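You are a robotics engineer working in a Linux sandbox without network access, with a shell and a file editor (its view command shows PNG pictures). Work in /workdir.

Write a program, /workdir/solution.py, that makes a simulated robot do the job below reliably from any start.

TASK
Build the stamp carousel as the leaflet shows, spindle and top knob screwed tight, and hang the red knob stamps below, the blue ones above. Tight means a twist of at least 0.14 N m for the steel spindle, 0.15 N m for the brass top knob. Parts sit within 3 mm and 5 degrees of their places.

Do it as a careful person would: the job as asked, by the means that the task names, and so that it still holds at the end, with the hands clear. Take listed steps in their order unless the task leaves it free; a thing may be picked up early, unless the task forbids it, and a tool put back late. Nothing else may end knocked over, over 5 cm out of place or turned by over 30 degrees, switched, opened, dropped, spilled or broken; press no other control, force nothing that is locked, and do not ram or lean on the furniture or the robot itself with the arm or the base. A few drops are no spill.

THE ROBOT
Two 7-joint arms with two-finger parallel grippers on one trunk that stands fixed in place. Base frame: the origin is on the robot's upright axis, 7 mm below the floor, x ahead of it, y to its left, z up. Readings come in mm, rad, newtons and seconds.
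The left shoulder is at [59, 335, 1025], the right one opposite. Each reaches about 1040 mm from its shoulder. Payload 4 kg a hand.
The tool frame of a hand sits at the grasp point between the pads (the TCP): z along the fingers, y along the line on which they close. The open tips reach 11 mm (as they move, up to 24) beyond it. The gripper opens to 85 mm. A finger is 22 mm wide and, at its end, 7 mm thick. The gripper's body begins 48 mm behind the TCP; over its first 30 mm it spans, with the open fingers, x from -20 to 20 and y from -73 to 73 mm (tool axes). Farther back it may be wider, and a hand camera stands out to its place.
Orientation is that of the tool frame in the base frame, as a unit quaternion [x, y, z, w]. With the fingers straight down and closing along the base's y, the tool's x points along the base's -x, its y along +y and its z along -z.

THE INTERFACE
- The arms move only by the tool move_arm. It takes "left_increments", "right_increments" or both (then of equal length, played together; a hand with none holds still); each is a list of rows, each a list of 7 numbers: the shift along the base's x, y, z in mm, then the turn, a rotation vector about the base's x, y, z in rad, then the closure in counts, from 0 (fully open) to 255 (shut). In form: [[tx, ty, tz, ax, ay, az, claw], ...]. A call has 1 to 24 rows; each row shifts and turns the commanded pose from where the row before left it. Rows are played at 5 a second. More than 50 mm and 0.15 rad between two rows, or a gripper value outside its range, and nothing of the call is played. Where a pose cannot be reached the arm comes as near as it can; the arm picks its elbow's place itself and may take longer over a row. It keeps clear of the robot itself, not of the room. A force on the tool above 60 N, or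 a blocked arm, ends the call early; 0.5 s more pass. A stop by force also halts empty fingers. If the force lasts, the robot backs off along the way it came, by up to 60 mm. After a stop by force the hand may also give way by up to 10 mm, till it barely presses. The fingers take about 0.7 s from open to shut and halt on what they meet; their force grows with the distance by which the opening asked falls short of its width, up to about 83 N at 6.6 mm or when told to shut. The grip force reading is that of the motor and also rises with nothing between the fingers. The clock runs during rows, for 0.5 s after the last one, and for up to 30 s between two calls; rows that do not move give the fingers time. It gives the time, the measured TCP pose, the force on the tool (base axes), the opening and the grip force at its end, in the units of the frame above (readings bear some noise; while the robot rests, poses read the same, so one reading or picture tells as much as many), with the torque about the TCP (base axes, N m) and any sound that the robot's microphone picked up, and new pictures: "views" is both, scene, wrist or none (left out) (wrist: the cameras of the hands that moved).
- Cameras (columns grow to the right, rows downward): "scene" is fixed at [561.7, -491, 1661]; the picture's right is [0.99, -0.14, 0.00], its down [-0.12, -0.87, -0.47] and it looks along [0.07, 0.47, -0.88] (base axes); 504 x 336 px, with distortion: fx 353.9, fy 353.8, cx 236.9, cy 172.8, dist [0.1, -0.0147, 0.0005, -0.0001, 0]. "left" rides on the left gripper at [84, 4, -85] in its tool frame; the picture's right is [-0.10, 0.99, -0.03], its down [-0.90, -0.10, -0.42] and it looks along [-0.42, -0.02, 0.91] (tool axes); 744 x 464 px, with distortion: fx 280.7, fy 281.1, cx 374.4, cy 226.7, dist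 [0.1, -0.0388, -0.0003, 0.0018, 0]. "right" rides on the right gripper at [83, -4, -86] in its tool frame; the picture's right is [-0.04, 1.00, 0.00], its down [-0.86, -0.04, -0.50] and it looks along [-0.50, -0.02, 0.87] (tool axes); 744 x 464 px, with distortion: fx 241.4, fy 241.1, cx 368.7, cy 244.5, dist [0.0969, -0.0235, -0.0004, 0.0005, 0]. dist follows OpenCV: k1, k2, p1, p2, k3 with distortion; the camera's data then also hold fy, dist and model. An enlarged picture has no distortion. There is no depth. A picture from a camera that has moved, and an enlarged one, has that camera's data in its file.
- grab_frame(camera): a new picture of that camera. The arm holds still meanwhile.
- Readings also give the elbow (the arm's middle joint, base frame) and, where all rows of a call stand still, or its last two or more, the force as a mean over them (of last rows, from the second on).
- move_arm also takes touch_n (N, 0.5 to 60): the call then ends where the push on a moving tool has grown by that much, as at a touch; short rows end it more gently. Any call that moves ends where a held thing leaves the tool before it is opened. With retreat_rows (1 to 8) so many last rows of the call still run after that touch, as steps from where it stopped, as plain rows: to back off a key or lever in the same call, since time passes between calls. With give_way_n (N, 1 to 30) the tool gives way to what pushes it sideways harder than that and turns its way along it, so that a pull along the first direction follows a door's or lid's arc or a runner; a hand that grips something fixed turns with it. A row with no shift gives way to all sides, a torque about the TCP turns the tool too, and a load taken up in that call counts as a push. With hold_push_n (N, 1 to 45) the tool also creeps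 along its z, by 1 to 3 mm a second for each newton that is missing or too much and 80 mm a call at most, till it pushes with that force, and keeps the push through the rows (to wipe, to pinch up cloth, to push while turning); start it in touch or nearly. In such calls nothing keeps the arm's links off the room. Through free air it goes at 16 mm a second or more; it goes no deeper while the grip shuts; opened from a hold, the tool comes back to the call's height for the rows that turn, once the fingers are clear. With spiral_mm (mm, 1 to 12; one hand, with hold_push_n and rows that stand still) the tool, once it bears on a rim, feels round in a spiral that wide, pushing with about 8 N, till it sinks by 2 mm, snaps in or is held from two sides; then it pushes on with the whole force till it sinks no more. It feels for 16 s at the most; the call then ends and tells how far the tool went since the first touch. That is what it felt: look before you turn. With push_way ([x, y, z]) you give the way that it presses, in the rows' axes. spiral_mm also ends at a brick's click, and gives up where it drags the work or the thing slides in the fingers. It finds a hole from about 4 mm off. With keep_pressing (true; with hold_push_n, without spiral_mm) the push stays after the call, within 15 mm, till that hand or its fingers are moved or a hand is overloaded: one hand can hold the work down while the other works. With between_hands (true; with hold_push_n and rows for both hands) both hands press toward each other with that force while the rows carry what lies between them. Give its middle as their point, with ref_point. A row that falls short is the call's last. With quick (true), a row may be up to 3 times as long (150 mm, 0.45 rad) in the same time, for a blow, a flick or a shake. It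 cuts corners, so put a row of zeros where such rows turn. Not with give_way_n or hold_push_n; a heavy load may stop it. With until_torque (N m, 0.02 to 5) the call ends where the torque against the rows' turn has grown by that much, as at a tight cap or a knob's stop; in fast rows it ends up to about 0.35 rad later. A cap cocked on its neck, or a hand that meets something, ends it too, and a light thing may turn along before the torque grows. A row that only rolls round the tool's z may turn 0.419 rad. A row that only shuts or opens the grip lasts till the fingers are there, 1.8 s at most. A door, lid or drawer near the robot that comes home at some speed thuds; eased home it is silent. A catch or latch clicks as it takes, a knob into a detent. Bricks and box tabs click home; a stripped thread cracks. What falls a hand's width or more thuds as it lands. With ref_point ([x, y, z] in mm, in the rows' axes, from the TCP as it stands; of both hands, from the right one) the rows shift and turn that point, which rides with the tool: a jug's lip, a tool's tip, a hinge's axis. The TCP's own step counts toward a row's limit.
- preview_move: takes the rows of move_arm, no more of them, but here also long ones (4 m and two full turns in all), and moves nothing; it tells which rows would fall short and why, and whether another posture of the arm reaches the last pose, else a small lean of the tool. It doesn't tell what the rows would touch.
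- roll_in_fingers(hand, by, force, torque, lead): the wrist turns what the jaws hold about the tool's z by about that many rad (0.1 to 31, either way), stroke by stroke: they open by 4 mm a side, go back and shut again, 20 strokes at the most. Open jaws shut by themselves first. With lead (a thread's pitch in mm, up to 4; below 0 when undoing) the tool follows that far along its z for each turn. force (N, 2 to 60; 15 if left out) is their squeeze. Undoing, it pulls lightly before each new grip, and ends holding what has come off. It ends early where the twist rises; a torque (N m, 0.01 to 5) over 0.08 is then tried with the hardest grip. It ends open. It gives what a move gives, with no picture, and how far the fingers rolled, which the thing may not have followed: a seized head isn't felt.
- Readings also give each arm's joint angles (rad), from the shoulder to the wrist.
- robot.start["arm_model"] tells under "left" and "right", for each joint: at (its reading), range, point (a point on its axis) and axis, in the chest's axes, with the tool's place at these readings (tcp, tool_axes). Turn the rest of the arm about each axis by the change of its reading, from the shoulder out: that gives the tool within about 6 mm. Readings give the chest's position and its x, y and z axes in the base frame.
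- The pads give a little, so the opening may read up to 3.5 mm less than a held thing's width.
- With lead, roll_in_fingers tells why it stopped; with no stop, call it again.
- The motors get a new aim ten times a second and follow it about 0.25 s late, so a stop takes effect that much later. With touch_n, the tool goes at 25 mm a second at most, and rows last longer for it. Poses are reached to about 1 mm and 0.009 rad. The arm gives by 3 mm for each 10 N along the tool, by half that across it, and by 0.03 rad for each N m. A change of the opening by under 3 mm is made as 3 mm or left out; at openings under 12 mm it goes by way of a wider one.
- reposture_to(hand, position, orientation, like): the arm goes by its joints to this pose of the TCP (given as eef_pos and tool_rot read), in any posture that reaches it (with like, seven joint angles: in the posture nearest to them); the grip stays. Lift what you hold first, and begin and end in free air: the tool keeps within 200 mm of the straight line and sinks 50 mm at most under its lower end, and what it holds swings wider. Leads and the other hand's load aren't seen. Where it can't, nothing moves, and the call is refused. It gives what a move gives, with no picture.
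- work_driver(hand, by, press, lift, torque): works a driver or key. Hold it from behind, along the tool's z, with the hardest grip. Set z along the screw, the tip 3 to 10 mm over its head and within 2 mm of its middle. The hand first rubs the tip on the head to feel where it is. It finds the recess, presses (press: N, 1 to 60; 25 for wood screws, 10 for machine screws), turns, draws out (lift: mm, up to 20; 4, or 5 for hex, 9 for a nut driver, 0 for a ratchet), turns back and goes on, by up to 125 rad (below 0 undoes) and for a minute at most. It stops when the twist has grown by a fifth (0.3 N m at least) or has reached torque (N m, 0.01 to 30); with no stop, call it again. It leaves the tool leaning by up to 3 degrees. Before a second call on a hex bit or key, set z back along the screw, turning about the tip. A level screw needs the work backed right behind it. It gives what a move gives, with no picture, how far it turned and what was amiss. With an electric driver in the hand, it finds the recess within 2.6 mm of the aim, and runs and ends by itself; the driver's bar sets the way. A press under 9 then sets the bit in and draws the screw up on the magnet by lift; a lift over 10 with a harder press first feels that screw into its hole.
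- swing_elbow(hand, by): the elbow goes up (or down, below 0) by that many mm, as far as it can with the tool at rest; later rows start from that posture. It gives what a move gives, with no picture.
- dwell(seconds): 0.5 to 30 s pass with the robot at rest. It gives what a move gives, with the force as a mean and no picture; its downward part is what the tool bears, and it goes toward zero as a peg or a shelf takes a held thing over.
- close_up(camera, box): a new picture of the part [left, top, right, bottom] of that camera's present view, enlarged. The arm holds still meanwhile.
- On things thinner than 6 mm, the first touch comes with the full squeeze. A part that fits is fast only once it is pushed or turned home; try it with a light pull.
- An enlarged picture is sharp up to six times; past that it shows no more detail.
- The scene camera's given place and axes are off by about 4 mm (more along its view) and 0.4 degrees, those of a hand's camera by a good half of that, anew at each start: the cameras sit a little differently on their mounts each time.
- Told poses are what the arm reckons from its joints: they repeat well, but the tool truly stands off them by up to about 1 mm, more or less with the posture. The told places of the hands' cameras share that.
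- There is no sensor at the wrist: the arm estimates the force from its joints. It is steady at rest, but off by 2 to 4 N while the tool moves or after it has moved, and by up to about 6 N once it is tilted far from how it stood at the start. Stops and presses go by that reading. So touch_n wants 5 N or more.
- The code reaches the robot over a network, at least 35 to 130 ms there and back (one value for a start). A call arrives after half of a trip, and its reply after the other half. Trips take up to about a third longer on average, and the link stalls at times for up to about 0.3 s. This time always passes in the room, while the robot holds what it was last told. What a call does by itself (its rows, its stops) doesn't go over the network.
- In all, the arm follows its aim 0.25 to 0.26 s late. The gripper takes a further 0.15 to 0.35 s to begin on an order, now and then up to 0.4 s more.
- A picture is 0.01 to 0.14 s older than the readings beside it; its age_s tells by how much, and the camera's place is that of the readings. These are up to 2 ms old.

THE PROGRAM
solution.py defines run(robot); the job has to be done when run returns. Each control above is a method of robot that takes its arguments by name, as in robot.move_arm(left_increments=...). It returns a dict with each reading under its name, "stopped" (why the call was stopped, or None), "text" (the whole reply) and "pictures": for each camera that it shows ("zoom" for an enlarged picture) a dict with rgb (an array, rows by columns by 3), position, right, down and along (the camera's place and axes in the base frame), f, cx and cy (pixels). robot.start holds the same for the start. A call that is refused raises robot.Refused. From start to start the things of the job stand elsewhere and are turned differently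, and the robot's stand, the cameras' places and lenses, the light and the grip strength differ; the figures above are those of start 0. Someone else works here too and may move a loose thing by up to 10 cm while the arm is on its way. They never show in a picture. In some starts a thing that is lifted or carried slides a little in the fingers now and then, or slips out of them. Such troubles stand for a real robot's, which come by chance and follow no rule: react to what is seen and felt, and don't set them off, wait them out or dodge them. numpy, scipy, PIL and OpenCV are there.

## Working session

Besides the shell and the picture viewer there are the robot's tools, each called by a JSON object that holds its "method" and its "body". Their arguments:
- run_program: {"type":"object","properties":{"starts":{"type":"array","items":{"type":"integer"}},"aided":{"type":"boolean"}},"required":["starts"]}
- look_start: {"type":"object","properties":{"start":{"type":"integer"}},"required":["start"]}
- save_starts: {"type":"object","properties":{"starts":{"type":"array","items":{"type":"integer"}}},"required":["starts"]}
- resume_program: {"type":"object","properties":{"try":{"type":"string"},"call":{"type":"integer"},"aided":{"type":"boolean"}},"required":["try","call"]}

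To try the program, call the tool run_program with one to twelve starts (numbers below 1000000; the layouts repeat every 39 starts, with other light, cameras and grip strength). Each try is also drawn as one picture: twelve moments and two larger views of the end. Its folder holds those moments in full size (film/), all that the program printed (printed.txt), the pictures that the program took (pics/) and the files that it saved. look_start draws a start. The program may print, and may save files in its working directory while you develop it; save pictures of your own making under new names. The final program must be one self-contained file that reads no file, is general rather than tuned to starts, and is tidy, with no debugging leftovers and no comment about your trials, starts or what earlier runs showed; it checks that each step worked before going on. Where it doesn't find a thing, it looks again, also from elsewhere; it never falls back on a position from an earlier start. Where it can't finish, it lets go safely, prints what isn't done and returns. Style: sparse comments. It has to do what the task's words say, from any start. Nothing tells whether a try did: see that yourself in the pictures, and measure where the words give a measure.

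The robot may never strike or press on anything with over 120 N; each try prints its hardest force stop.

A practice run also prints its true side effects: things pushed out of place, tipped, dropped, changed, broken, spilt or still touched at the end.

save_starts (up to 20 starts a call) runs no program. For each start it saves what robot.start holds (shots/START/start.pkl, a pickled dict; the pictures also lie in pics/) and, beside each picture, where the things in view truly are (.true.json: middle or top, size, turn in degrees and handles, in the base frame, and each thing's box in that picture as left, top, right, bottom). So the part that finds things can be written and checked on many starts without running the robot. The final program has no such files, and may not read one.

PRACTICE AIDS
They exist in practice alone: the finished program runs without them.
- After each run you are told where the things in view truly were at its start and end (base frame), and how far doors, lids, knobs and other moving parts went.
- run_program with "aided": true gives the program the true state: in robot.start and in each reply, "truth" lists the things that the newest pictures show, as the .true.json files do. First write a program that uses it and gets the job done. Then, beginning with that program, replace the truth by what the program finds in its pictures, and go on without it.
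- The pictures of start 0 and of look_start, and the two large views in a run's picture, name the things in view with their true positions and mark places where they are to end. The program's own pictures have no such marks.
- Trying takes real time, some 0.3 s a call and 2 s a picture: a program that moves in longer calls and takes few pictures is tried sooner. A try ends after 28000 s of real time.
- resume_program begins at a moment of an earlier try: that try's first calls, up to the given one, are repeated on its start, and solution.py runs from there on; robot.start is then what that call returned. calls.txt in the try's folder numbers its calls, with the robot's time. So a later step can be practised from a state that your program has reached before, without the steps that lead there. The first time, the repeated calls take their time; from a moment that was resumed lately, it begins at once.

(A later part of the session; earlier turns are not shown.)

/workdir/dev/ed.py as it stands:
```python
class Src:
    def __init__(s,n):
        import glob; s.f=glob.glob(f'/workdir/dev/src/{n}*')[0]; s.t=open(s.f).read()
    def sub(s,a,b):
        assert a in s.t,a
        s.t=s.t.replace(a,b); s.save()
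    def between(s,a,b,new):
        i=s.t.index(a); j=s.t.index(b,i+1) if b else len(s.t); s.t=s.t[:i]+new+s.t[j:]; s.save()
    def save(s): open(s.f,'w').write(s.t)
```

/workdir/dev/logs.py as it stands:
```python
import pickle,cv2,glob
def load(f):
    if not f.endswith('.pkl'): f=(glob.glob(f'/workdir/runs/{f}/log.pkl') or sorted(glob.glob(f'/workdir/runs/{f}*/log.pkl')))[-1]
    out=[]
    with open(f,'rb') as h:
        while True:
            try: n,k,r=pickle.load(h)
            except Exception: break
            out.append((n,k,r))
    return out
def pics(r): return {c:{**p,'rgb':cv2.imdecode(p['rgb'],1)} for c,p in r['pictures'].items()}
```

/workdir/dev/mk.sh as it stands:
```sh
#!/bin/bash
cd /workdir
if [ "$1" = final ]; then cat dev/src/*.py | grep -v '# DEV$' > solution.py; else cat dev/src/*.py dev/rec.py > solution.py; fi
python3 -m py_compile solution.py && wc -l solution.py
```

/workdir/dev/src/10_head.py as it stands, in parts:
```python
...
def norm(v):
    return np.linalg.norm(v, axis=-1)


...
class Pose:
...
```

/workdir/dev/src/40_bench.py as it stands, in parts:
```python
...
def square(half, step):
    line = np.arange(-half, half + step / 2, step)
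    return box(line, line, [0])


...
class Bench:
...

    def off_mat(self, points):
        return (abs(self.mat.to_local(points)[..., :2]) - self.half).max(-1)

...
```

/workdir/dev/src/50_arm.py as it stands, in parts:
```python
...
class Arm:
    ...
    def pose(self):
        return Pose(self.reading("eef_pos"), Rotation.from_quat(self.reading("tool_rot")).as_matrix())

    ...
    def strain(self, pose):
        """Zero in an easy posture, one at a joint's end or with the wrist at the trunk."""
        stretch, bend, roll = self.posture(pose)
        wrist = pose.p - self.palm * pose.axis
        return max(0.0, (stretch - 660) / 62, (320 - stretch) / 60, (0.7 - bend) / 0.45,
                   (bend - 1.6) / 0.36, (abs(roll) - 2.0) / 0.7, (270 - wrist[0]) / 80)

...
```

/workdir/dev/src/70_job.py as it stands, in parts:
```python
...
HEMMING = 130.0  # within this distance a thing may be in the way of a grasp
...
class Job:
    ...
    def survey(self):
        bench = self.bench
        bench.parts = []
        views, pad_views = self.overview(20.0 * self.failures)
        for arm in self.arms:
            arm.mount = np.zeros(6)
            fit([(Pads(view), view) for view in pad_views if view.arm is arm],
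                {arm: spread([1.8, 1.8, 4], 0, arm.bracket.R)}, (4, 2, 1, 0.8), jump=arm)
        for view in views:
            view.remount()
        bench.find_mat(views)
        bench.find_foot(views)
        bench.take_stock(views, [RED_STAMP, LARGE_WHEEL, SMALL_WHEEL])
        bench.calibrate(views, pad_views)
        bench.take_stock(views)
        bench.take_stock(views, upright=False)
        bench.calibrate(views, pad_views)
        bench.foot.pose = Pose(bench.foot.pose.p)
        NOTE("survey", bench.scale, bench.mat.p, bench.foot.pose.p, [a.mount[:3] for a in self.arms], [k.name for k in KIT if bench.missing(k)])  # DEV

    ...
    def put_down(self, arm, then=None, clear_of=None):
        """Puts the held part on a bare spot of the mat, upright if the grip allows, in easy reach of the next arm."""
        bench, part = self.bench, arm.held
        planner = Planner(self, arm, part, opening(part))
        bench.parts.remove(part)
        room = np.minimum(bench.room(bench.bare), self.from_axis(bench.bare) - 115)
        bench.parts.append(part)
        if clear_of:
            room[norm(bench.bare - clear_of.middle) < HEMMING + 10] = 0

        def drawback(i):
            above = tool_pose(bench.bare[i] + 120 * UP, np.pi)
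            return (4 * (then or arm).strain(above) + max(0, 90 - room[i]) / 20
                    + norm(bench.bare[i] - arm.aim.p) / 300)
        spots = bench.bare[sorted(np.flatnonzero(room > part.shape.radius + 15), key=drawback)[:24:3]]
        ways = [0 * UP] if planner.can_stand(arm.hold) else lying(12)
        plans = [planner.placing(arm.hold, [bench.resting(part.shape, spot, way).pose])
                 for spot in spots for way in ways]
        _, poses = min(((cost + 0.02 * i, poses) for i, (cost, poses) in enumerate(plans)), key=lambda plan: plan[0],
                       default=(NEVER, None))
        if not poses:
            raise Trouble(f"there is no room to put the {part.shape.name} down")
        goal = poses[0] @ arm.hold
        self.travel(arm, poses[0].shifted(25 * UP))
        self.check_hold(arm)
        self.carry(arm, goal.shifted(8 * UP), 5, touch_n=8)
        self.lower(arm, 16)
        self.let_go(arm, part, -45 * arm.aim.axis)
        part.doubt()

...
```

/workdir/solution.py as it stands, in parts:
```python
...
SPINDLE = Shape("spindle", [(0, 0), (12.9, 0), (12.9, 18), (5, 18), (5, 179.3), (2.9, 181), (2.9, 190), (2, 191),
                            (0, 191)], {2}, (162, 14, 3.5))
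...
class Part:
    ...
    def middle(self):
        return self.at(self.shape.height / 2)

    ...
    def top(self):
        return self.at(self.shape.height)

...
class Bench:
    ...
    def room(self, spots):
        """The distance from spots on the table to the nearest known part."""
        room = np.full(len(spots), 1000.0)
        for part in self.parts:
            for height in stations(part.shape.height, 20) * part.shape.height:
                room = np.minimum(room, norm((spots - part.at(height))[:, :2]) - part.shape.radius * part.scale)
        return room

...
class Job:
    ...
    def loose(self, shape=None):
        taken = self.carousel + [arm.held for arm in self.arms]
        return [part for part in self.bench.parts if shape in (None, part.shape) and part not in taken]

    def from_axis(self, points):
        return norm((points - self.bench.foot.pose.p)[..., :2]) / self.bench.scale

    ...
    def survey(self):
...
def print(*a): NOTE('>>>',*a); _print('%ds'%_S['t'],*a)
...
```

```bash
cd /workdir && tail -14 solution.py | head -5; for s in 157 166; do echo == $s; grep -E "spindle|>>>|sight|lowered" runs/040_start$s/notes.txt | sed -n '4,$p' | cut -c1-130 | head -42; done; for s in 160 163 171 176; do echo == $s; grep -E "cand spindle|inspect" runs/040_start$s/notes.txt | cut -c1-100 | tail -2; done
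```

```text
    T=arm.link.robot.grab_frame(camera='left' if arm.side=='right' else 'right').get('truth',[])
    g=lambda w:([t['yaw'] for t in T if w in t['name']] or [np.nan])[0]
    return 'foot %.0f sp %.0f knob %.0f'%(g('foot'),(g('spindle')-g('foot'))%360,(g('top knob')-g('foot'))%360),[t['centre'][:2] for t in T if 'foot' in t['name']]

# ---- dev: drop the spindle on its way once, stop when it is mounted
== 157
47 109s   confirm spindle [-0.2 -0.1 2.5] 0.0496
47 109s >>> Setback: the spindle is not on the carousel.
71 155s       cand spindle 0.517 0.68 [571.4 249.4 764.0] 93.4
80 194s inspect spindle 0.657 [571.5 249.3 764.9] 93.3
80 194s fetch spindle 1000.0 0.741 8.7
80 194s move over spindle 12.8 1.9
83 199s pick spindle left 1.9 [618.4 291.4 761.2] [-1.3 -0.1 -1.3] 0.619
89 209s hold spindle 0.559 35 [586.2 -24.5 793.3] 91.1 1
104 231s inspect spindle 0.626 [582.3 -28.8 758.5] 94.7
104 231s fetch spindle 1000.0 0.741 8.7
104 231s move over spindle 12.3 1.9
107 235s pick spindle right 1.9 [636.7 3.0 753.3] [0.8 -2.1 -0.4] 0.453
113 247s hold spindle 0.521 52 [584.0 -31.7 793.7] 89.1 1
126 266s inspect spindle 0.366 [601.7 -8.7 767.3] 96.8
126 266s >>> Setback: the spindle is not where it was.
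170 350s       cand spindle 0.285 0.447 [607.1 -1.2 765.1] 91.2
170 350s       cand spindle 0.482 0.483 [618.5 -17.7 763.7] 89.4
170 350s       cand spindle 0.398 0.481 [616.8 -19.3 760.4] 90.1
179 390s inspect spindle 0.531 [616.9 -19.8 761.0] 89.9
179 390s fetch spindle 1000.0 2.2 10.2
179 390s move over spindle 4.7 -1.1
182 397s pick spindle right -1.1 [581.7 32.7 761.1] [-0.3 0.3 0.7] 0.528
190 412s hold spindle 0.642 329 [443.2 -133.1 875.0] 16.1 2
205 436s inspect spindle 0.602 [437.7 -111.4 846.3] 0.0744
205 436s fetch spindle 1.7 2.2 3.9
208 441s pick spindle right 0 [437.8 -111.4 909.4] [-0.2 0.1 -0.0] 0.564
215 450s   sight 0.653 [-0.4 -0.4 0.8] 0.179
218 452s   sight 0.641 [0.1 0.2 0.7] 0.394
221 454s   sight 0.63 [-0.4 -0.1 1.1] 0.422
224 460s   lowered 2.0 [2.8 3.0 -1.2]
228 462s   confirm spindle [0.2 0.3 5.4] 0.667
228 462s >>> Stopped: mounted.
230 468s >>> Not done: the brass tube is not on; the large wheel is not on; the black tube is not on; the small wheel is not on; t
== 166
46 101s   confirm spindle [0.0 0.1 8.2] 0.0549
46 101s >>> Setback: the spindle is not on the carousel.
70 147s       cand spindle 0.421 0.486 [574.7 79.8 749.1] 93.1
70 147s       cand spindle 0.374 0.486 [574.8 79.7 749.5] 93.4
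70 147s again [0.0 0.0 0.0] (spindle)
80 188s       cand spindle 0.348 0.405 [354.7 150.2 736.2] 92.0
126 276s       cand spindle 0.424 0.453 [572.3 74.0 749.4] 93.2
126 276s       cand spindle 0.423 0.412 [344.9 132.5 742.4] 90.3
126 276s       cand spindle 0.382 0.41 [346.7 155.6 742.2] 90.6
126 276s again [0.0 0.0 0.0] (spindle)
135 315s       cand spindle 0.464 0.449 [571.2 77.1 748.4] 93.5
144 328s       cand spindle 0.352 0.416 [353.7 137.9 737.7] 90.4
144 328s       cand spindle 0.339 0.416 [353.7 137.7 737.7] 90.2
144 328s       cand spindle 0.262 0.406 [354.7 149.8 738.1] 90.9
153 344s       cand spindle 0.358 0.415 [353.6 137.8 736.5] 89.6
177 396s       cand spindle 0.438 0.49 [575.4 79.7 750.5] 94.9
177 396s       cand spindle 0.413 0.407 [344.8 133.3 742.2] 90.6
177 396s       cand spindle 0.389 0.401 [720.9 19.5 737.7] 88.4
177 396s again [0.0 0.0 0.0] (spindle)
187 438s       cand spindle 0.356 0.408 [354.7 149.4 737.8] 91.3
207 472s >>> Stopped: no loose spindle was found.
<run_path>.GiveUp: no loose spindle was found
209 484s >>> Not done: the spindle is not on; the brass tube is not on; the large wheel is not on; the black tube is not on; the s
== 160
32 52s       cand spindle 0.531 0.659 [578.4 38.7 832.5] 0.0427
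70 149s       cand spindle 0.548 0.694 [481.8 -10.4 833.1] 0.173
== 163
32 53s       cand spindle 0.544 0.672 [591.7 151.5 834.2] 0.239
70 149s       cand spindle 0.528 0.652 [541.8 88.0 834.4] 0.168
== 171
32 53s       cand spindle 0.523 0.654 [593.6 114.5 837.4] 0.159
70 148s       cand spindle 0.441 0.641 [547.0 69.4 837.9] 0.185
== 176
32 52s       cand spindle 0.497 0.688 [608.2 188.5 843.6] 0.266
70 148s       cand spindle 0.537 0.724 [525.0 105.5 844.3] 0.135
```

```bash
cd /workdir && python3 - <<'E'
import sys; sys.path.insert(0,'dev')
from ed import Src
s=Src('40')
if 'def vacant' not in s.t:
    s.sub('''    def cloud(self, without):
''','''    def vacant(self, shape, spots):
        """Whether a part of this shape can be in these spots; the spindle may have fallen across others."""
        return (self.room(spots) > 4) | (shape is SPINDLE)

    def cloud(self, without):
''')
    s.sub("(self.room(spot + shifts) > 4)","self.vacant(shape, spot + shifts)")
    s.sub("self.room(part.middle[None])[0] > 4","self.vacant(shape, part.middle[None])[0]")
    s=Src('70')
    s.sub("bench.room(part.middle[None])[0] > 4","bench.vacant(shape, part.middle[None])[0]")
E
dev/mk.sh final; awk 'length>120' solution.py; grep -nE "DEV|NOTE|SNAP|TRACE|truth|_once" solution.py; diff solution.py dev/final_v35.py | grep -c '^[<>]'; sed -n 40,50p runs/040_start166/calls.txt | tr '\n' ';'; dev/mk.sh
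```

```text
1905 solution.py
61
40 96.4 s move_arm;41 97.9 s move_arm;42 99.3 s move_arm;43 100.6 s move_arm;44 101.6 s move_arm;45 101.6 s close_up;46 101.7 s close_up;47 102.0 s preview_move;48 106.1 s move_arm;49 111.3 s move_arm;50 111.3 s grab_frame;1977 solution.py
```

{"method": "resume_program", "body": {"try": "040_start166", "call": 48, "aided": true}}

```text
start 166: the program ran to its end; ended at 215 s after 54 calls; force stops 0; side effects: none; picture: runs/041_start166/film.png
truly, at the start (base frame, mm): iron carousel foot middle [575.0, -72.0, 757.0], turned -73.0 degrees; brass spacer tube middle [387.0, -232.0, 765.0], turned -143.0 degrees; large slotted wheel middle [581.0, 157.0, 752.0], turned 89.0 degrees; red knob stamp middle [416.0, -66.0, 771.0], turned -119.0 degrees; red knob stamp middle [311.0, -360.0, 771.0], turned -142.0 degrees; red knob stamp middle [311.0, -48.0, 766.0], turned -22.0 degrees; red knob stamp middle [528.0, -386.0, 771.0], turned 92.0 degrees; red knob stamp middle [333.0, -264.0, 771.0], turned -10.0 degrees; black spacer tube middle [358.0, 77.0, 770.0], turned -137.0 degrees; small slotted wheel middle [408.0, 239.0, 752.0], turned 92.0 degrees; blue knob stamp middle [341.0, -136.0, 771.0], turned -50.0 degrees; blue knob stamp middle [583.0, -246.0, 771.0], turned -55.0 degrees; blue knob stamp middle [521.0, -310.0, 771.0], turned 137.0 degrees; blue knob stamp middle [601.0, -344.0, 771.0], turned 98.0 degrees; steel spindle middle [607.0, 37.0, 834.0], turned 100.0 degrees; brass top knob middle [427.0, -128.0, 753.0], turned -94.0 degrees
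truly, at the end (base frame, mm): iron carousel foot middle [575.0, -72.0, 757.0], turned -73.0 degrees; brass spacer tube middle [387.0, -232.0, 765.0], turned -143.0 degrees; large slotted wheel middle [583.0, 158.0, 752.0], turned 89.0 degrees; red knob stamp middle [416.0, -66.0, 771.0], turned -119.0 degrees; red knob stamp middle [311.0, -360.0, 771.0], turned -142.0 degrees; red knob stamp middle [311.0, -48.0, 766.0], turned -22.0 degrees; red knob stamp middle [528.0, -386.0, 771.0], turned 92.0 degrees; red knob stamp middle [333.0, -264.0, 771.0], turned -10.0 degrees; black spacer tube middle [358.0, 77.0, 770.0], turned -137.0 degrees; small slotted wheel middle [408.0, 239.0, 752.0], turned 92.0 degrees; blue knob stamp middle [341.0, -136.0, 771.0], turned -50.0 degrees; blue knob stamp middle [583.0, -246.0, 771.0], turned -55.0 degrees; blue knob stamp middle [521.0, -310.0, 771.0], turned 137.0 degrees; blue knob stamp middle [602.0, -344.0, 771.0], turned 98.0 degrees; steel spindle middle [577.0, 98.0, 751.0], turned 150.0 degrees; brass top knob middle [427.0, -128.0, 753.0], turned -94.0 degrees
204s Setback: there is no room to put the large wheel down.
204s Setback: there is no room to put the large wheel down.
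204s Setback: there is no room to put the large wheel down.
204s Setback: there is no room to put the large wheel down.
204s Setback: there is no room to put the large wheel down.
204s Setback: there is no room to put the large wheel down.
204s Setback: there is no room to put the large wheel down.
204s Setback: there is no room to put the large wheel down.
204s Stopped: there is no room to put the large wheel down.
204s Setback: there is no room to put the large wheel down.
204s Setback: there is no room to put the large wheel down.
204s Setback: there is no room to put the large wheel down.
204s Setback: there is no room to put the large wheel down.
214s Not done: the spindle is not on; the brass tube is not on; the large wheel is not on; the black tube is not on; the small wheel is not on; the knob is not on; 5 of the red stamps are not in place; 4 of the blue stamps are not in place.
```

```bash
cd /workdir && dev/mk.sh final; grep -E "spindle|>>>" runs/041_start166/notes.txt | cut -c1-120 | head -30
```

```text
1905 solution.py
30 151s       cand spindle 0.259 0.402 [597.8 145.9 748.8] 92.3
30 151s       cand spindle 0.496 0.56 [581.7 97.8 749.8] 92.5
30 151s       cand spindle 0.421 0.557 [581.6 97.8 749.7] 92.4
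30 151s       cand spindle 0.399 0.447 [593.1 130.9 748.1] 90.6
41 194s inspect spindle 0.554 [580.3 98.2 750.2] 92.7
41 194s fetch spindle 1000.0 0.00044 8.0
41 194s move over spindle 1001.1 0.669
47 204s >>> Setback: there is no room to put the large wheel down.
47 204s >>> Setback: there is no room to put the large wheel down.
47 204s >>> Setback: there is no room to put the large wheel down.
47 204s >>> Setback: there is no room to put the large wheel down.
47 204s >>> Setback: there is no room to put the large wheel down.
47 204s >>> Setback: there is no room to put the large wheel down.
47 204s >>> Setback: there is no room to put the large wheel down.
47 204s >>> Setback: there is no room to put the large wheel down.
47 204s >>> Stopped: there is no room to put the large wheel down.
47 204s >>> Setback: there is no room to put the large wheel down.
47 204s >>> Setback: there is no room to put the large wheel down.
47 204s >>> Setback: there is no room to put the large wheel down.
47 204s >>> Setback: there is no room to put the large wheel down.
52 214s >>> Not done: the spindle is not on; the brass tube is not on; the large wheel is not on; the black tube is not 
```

```bash
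cd /workdir && python3 - <<'E'
import sys; sys.path.insert(0,'dev')
from ed import Src
s=Src('40')
s.sub('''    def off_mat(self, points):
''','''    def add_bare_spots(self):
        """The mat under a wheel is bare as soon as that wheel is lifted."""
        for wheel in [part for part in self.parts if part.shape.slots]:
            spots = [*wheel.middle[:2], self.mat.p[2]] + square(60, 20)
            self.bare = np.vstack([self.bare, spots[self.off_mat(spots) < -20]])

    def off_mat(self, points):
''')
s=Src('70')
s.sub('''        bench.foot.pose = Pose(bench.foot.pose.p)
''','''        bench.add_bare_spots()
        bench.foot.pose = Pose(bench.foot.pose.p)
''')
s.sub('''        if clear_of:
            room[norm(bench.bare - clear_of.middle) < HEMMING + 10] = 0
''','')
s.sub('''            return (4 * (then or arm).strain(above) + max(0, 90 - room[i]) / 20
''','''            hemming = max(0, HEMMING + 20 - norm(bench.bare[i] - clear_of.middle)) if clear_of else 0
            return (4 * (then or arm).strain(above) + max(0, 90 - room[i]) / 20 + hemming / 5
''')
E
dev/mk.sh
```

```text
1983 solution.py
```

{"method": "resume_program", "body": {"try": "040_start166", "call": 48, "aided": true}}

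```text
start 166: the program ran to its end; ended at 214 s after 54 calls; force stops 0; side effects: none; picture: runs/042_start166/film.png
truly, at the start (base frame, mm): iron carousel foot middle [575.0, -72.0, 757.0], turned -73.0 degrees; brass spacer tube middle [387.0, -232.0, 765.0], turned -143.0 degrees; large slotted wheel middle [581.0, 157.0, 752.0], turned 89.0 degrees; red knob stamp middle [416.0, -66.0, 771.0], turned -119.0 degrees; red knob stamp middle [311.0, -360.0, 771.0], turned -142.0 degrees; red knob stamp middle [311.0, -48.0, 766.0], turned -22.0 degrees; red knob stamp middle [528.0, -386.0, 771.0], turned 92.0 degrees; red knob stamp middle [333.0, -264.0, 771.0], turned -10.0 degrees; black spacer tube middle [358.0, 77.0, 770.0], turned -137.0 degrees; small slotted wheel middle [408.0, 239.0, 752.0], turned 92.0 degrees; blue knob stamp middle [341.0, -136.0, 771.0], turned -50.0 degrees; blue knob stamp middle [583.0, -246.0, 771.0], turned -55.0 degrees; blue knob stamp middle [521.0, -310.0, 771.0], turned 137.0 degrees; blue knob stamp middle [601.0, -344.0, 771.0], turned 98.0 degrees; steel spindle middle [607.0, 37.0, 834.0], turned 100.0 degrees; brass top knob middle [427.0, -128.0, 753.0], turned -94.0 degrees
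truly, at the end (base frame, mm): iron carousel foot middle [575.0, -72.0, 757.0], turned -73.0 degrees; brass spacer tube middle [387.0, -232.0, 765.0], turned -143.0 degrees; large slotted wheel middle [581.0, 158.0, 752.0], turned 89.0 degrees; red knob stamp middle [416.0, -66.0, 771.0], turned -119.0 degrees; red knob stamp middle [311.0, -360.0, 771.0], turned -142.0 degrees; red knob stamp middle [311.0, -48.0, 766.0], turned -22.0 degrees; red knob stamp middle [528.0, -386.0, 771.0], turned 92.0 degrees; red knob stamp middle [333.0, -264.0, 771.0], turned -10.0 degrees; black spacer tube middle [358.0, 77.0, 770.0], turned -137.0 degrees; small slotted wheel middle [408.0, 239.0, 752.0], turned 92.0 degrees; blue knob stamp middle [341.0, -136.0, 771.0], turned -50.0 degrees; blue knob stamp middle [583.0, -246.0, 771.0], turned -55.0 degrees; blue knob stamp middle [521.0, -310.0, 771.0], turned 137.0 degrees; blue knob stamp middle [601.0, -344.0, 771.0], turned 98.0 degrees; steel spindle middle [577.0, 93.0, 751.0], turned 151.0 degrees; brass top knob middle [427.0, -128.0, 753.0], turned -94.0 degrees
204s Setback: there is no room to put the large wheel down.
204s Setback: there is no room to put the large wheel down.
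204s Setback: there is no room to put the large wheel down.
204s Setback: there is no room to put the large wheel down.
204s Setback: there is no room to put the large wheel down.
204s Setback: there is no room to put the large wheel down.
204s Setback: there is no room to put the large wheel down.
204s Setback: there is no room to put the large wheel down.
204s Stopped: there is no room to put the large wheel down.
204s Setback: there is no room to put the large wheel down.
204s Setback: there is no room to put the large wheel down.
204s Setback: there is no room to put the large wheel down.
204s Setback: there is no room to put the large wheel down.
214s Not done: the spindle is not on; the brass tube is not on; the large wheel is not on; the black tube is not on; the small wheel is not on; the knob is not on; 5 of the red stamps are not in place; 4 of the blue stamps are not in place.
```

```bash
cd /workdir && dev/mk.sh final; grep -E "spindle|>>>|hold|move over" runs/042_start166/notes.txt | grep -v cand | cut -c1-110 | head -24
```

```text
1911 solution.py
41 194s inspect spindle 0.546 [579.0 97.3 746.1] 95.9
41 194s fetch spindle 1000.0 0.000483 8.0
41 194s move over spindle 1001.2 0.723
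41 194s move over large wheel 0.201 0
47 204s >>> Setback: there is no room to put the large wheel down.
47 204s >>> Setback: there is no room to put the large wheel down.
47 204s >>> Setback: there is no room to put the large wheel down.
47 204s >>> Setback: there is no room to put the large wheel down.
47 204s >>> Setback: there is no room to put the large wheel down.
47 204s >>> Setback: there is no room to put the large wheel down.
47 204s >>> Setback: there is no room to put the large wheel down.
47 204s >>> Setback: there is no room to put the large wheel down.
47 204s >>> Stopped: there is no room to put the large wheel down.
47 204s >>> Setback: there is no room to put the large wheel down.
47 204s >>> Setback: there is no room to put the large wheel down.
47 204s >>> Setback: there is no room to put the large wheel down.
47 204s >>> Setback: there is no room to put the large wheel down.
52 214s >>> Not done: the spindle is not on; the brass tube is not on; the large wheel is not on; the black tu
```

```bash
cd /workdir && grep -cE "DEV|NOTE|_once" solution.py; cat > dev/t_room.py <<'E'
import sys,os; sys.path.insert(0,'/workdir/dev'); sys.path.insert(0,'/workdir')
os.makedirs('/tmp/h',exist_ok=True); os.chdir('/tmp/h')
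from logs import *
import numpy as np, solution as S
L=load(sys.argv[1])
class Fake:
    class Refused(Exception): pass
    def __init__(s): s.i=0; s.start={**L[0][2],'pictures':pics(L[0][2])}
    def __getattr__(s,n):
        def f(**k):
            s.i+=1; assert L[s.i][0]==n,(s.i,n,L[s.i][0]); return {**L[s.i][2],'pictures':pics(L[s.i][2])}
        return f
j=S.Job(Fake()); j.survey(); b=j.bench
w=j.loose(S.LARGE_WHEEL)[0]; sp=j.loose(S.SPINDLE)[0]; b.parts.remove(w)
print('mat',b.mat.p.round(),b.half.round(),round(b.mat.yaw,2),'spindle',sp.pose.p.round(),sp.top.round())
room=np.minimum(b.room(b.bare),j.from_axis(b.bare)-115)
for i in np.argsort(-room)[:6]: print(b.bare[i].round(),room[i].round(),b.off_mat(b.bare[i]).round())
E
python3 dev/t_room.py 042_start166
```

```text
0
mat [490. -75. 740.] [151. 334.] -0.08 spindle [549.  10. 748.] [612. 187. 748.]
[456.  88. 745.] 89.0 -105.0
[ 416. -360.  745.] 86.0 -45.0
[452.  92. 745.] 86.0 -100.0
[460. 108. 745.] 86.0 -107.0
[ 428. -340.  745.] 84.0 -66.0
[ 412. -328.  745.] 83.0 -76.0
```

```bash
cd /workdir && python3 - <<'E'
import sys; sys.path.insert(0,'dev')
from ed import Src
s=Src('70')
if 'roomy' not in s.t:
    s.sub('''        spots = bench.bare[sorted(np.flatnonzero(room > part.shape.radius + 15), key=drawback)[:24:3]]
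''','''        roomy = np.flatnonzero(room > part.shape.radius + 15 / (1 + self.failures))
        spots = bench.bare[sorted(roomy, key=drawback)[:24:3]]
''')
E
dev/mk.sh
```

```text
1984 solution.py
```

{"method": "resume_program", "body": {"try": "040_start166", "call": 48, "aided": true}}

```text
start 166: the program ran to its end; ended at 1929 s after 844 calls; force stops 0; side effects: none; picture: runs/043_start166/film.png
truly, at the start (base frame, mm): iron carousel foot middle [575.0, -72.0, 757.0], turned -73.0 degrees; brass spacer tube middle [387.0, -232.0, 765.0], turned -143.0 degrees; large slotted wheel middle [581.0, 157.0, 752.0], turned 89.0 degrees; red knob stamp middle [416.0, -66.0, 771.0], turned -119.0 degrees; red knob stamp middle [311.0, -360.0, 771.0], turned -142.0 degrees; red knob stamp middle [311.0, -48.0, 766.0], turned -22.0 degrees; red knob stamp middle [528.0, -386.0, 771.0], turned 92.0 degrees; red knob stamp middle [333.0, -264.0, 771.0], turned -10.0 degrees; black spacer tube middle [358.0, 77.0, 770.0], turned -137.0 degrees; small slotted wheel middle [408.0, 239.0, 752.0], turned 92.0 degrees; blue knob stamp middle [341.0, -136.0, 771.0], turned -50.0 degrees; blue knob stamp middle [583.0, -246.0, 771.0], turned -55.0 degrees; blue knob stamp middle [521.0, -310.0, 771.0], turned 137.0 degrees; blue knob stamp middle [601.0, -344.0, 771.0], turned 98.0 degrees; steel spindle middle [607.0, 37.0, 834.0], turned 100.0 degrees; brass top knob middle [427.0, -128.0, 753.0], turned -94.0 degrees
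truly, at the end (base frame, mm): iron carousel foot middle [574.0, -72.0, 757.0], turned -82.0 degrees; large slotted wheel middle [574.0, -72.0, 844.0], turned 36.0 degrees; red knob stamp middle [624.0, -107.0, 822.0], turned -60.0 degrees; red knob stamp middle [556.0, -14.0, 822.0], turned -109.0 degrees; red knob stamp middle [623.0, -36.0, 822.0], turned -31.0 degrees; red knob stamp middle [514.0, -72.0, 822.0], turned 109.0 degrees; red knob stamp middle [556.0, -129.0, 822.0], turned -13.0 degrees; black spacer tube middle [575.0, -72.0, 886.0], turned 122.0 degrees; small slotted wheel middle [575.0, -72.0, 929.0], turned 162.0 degrees; blue knob stamp middle [612.0, -85.0, 907.0], turned -128.0 degrees; blue knob stamp middle [586.0, -33.0, 907.0], turned -12.0 degrees; blue knob stamp middle [537.0, -60.0, 907.0], turned 88.0 degrees; blue knob stamp middle [562.0, -110.0, 907.0], turned 154.0 degrees; steel spindle middle [574.0, -72.0, 857.0], turned -121.0 degrees; brass top knob middle [574.0, -72.0, 954.0], turned 165.0 degrees
204s Setback: there is no room to put the large wheel down.
233s Setback: the spindle is not where it was.
288s Setback: the spindle is not where it was.
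476s Setback: the spindle is not where it was.
653s Setback: the part left the fingers.
819s Setback: the spindle did not go on.
1928s The carousel is built and all stamps hang on it.
```

```bash
cd /workdir && dev/mk.sh final; awk 'length>120' solution.py; grep -cE "DEV|NOTE|SNAP|TRACE|truth|_once" solution.py; grep -E ">>>|hold|move over" $(ls -d runs/*_start166 | tail -1)/notes.txt | cut -c1-110 | head -16
```

```text
1912 solution.py
0
41 194s move over spindle 1001.3 0.727
41 194s move over large wheel 0.201 0
47 204s >>> Setback: there is no room to put the large wheel down.
50 207s hold large wheel 0.738 257 [467.1 109.6 775.5] 0.2 1
55 215s move over spindle 2.6 0.877
68 233s >>> Setback: the spindle is not where it was.
77 245s move over spindle 1001.1 0.626
77 245s move over large wheel 2.2 0
86 258s hold large wheel 0.792 280 [579.8 178.5 775.8] 2.2 1
91 266s move over spindle 4.4 0.926
105 288s >>> Setback: the spindle is not where it was.
138 393s move over spindle 6.3 0.96
148 415s hold spindle 0.441 92 [483.2 90.6 859.9] 3.7 1
161 435s move over spindle 7.6 0.824
172 455s hold spindle 0.434 261 [438.5 77.5 871.3] 29.0 2
186 476s >>> Setback: the spindle is not where it was.
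```

```bash
cd /workdir && wc -l solution.py && md5sum solution.py && cp solution.py /tmp/cur.py && dev/mk.sh final && md5sum solution.py && grep -n -i -E "truth|DEV|NOTE|pickle|open\(" solution.py | head; python -c "import ast,sys; ast.parse(open('solution.py').read()); print('ok')"
```

```text
1912 solution.py
a8fe965c9ab0c69edef5ce13750ff9a4  solution.py
1912 solution.py
a8fe965c9ab0c69edef5ce13750ff9a4  solution.py
ok
```

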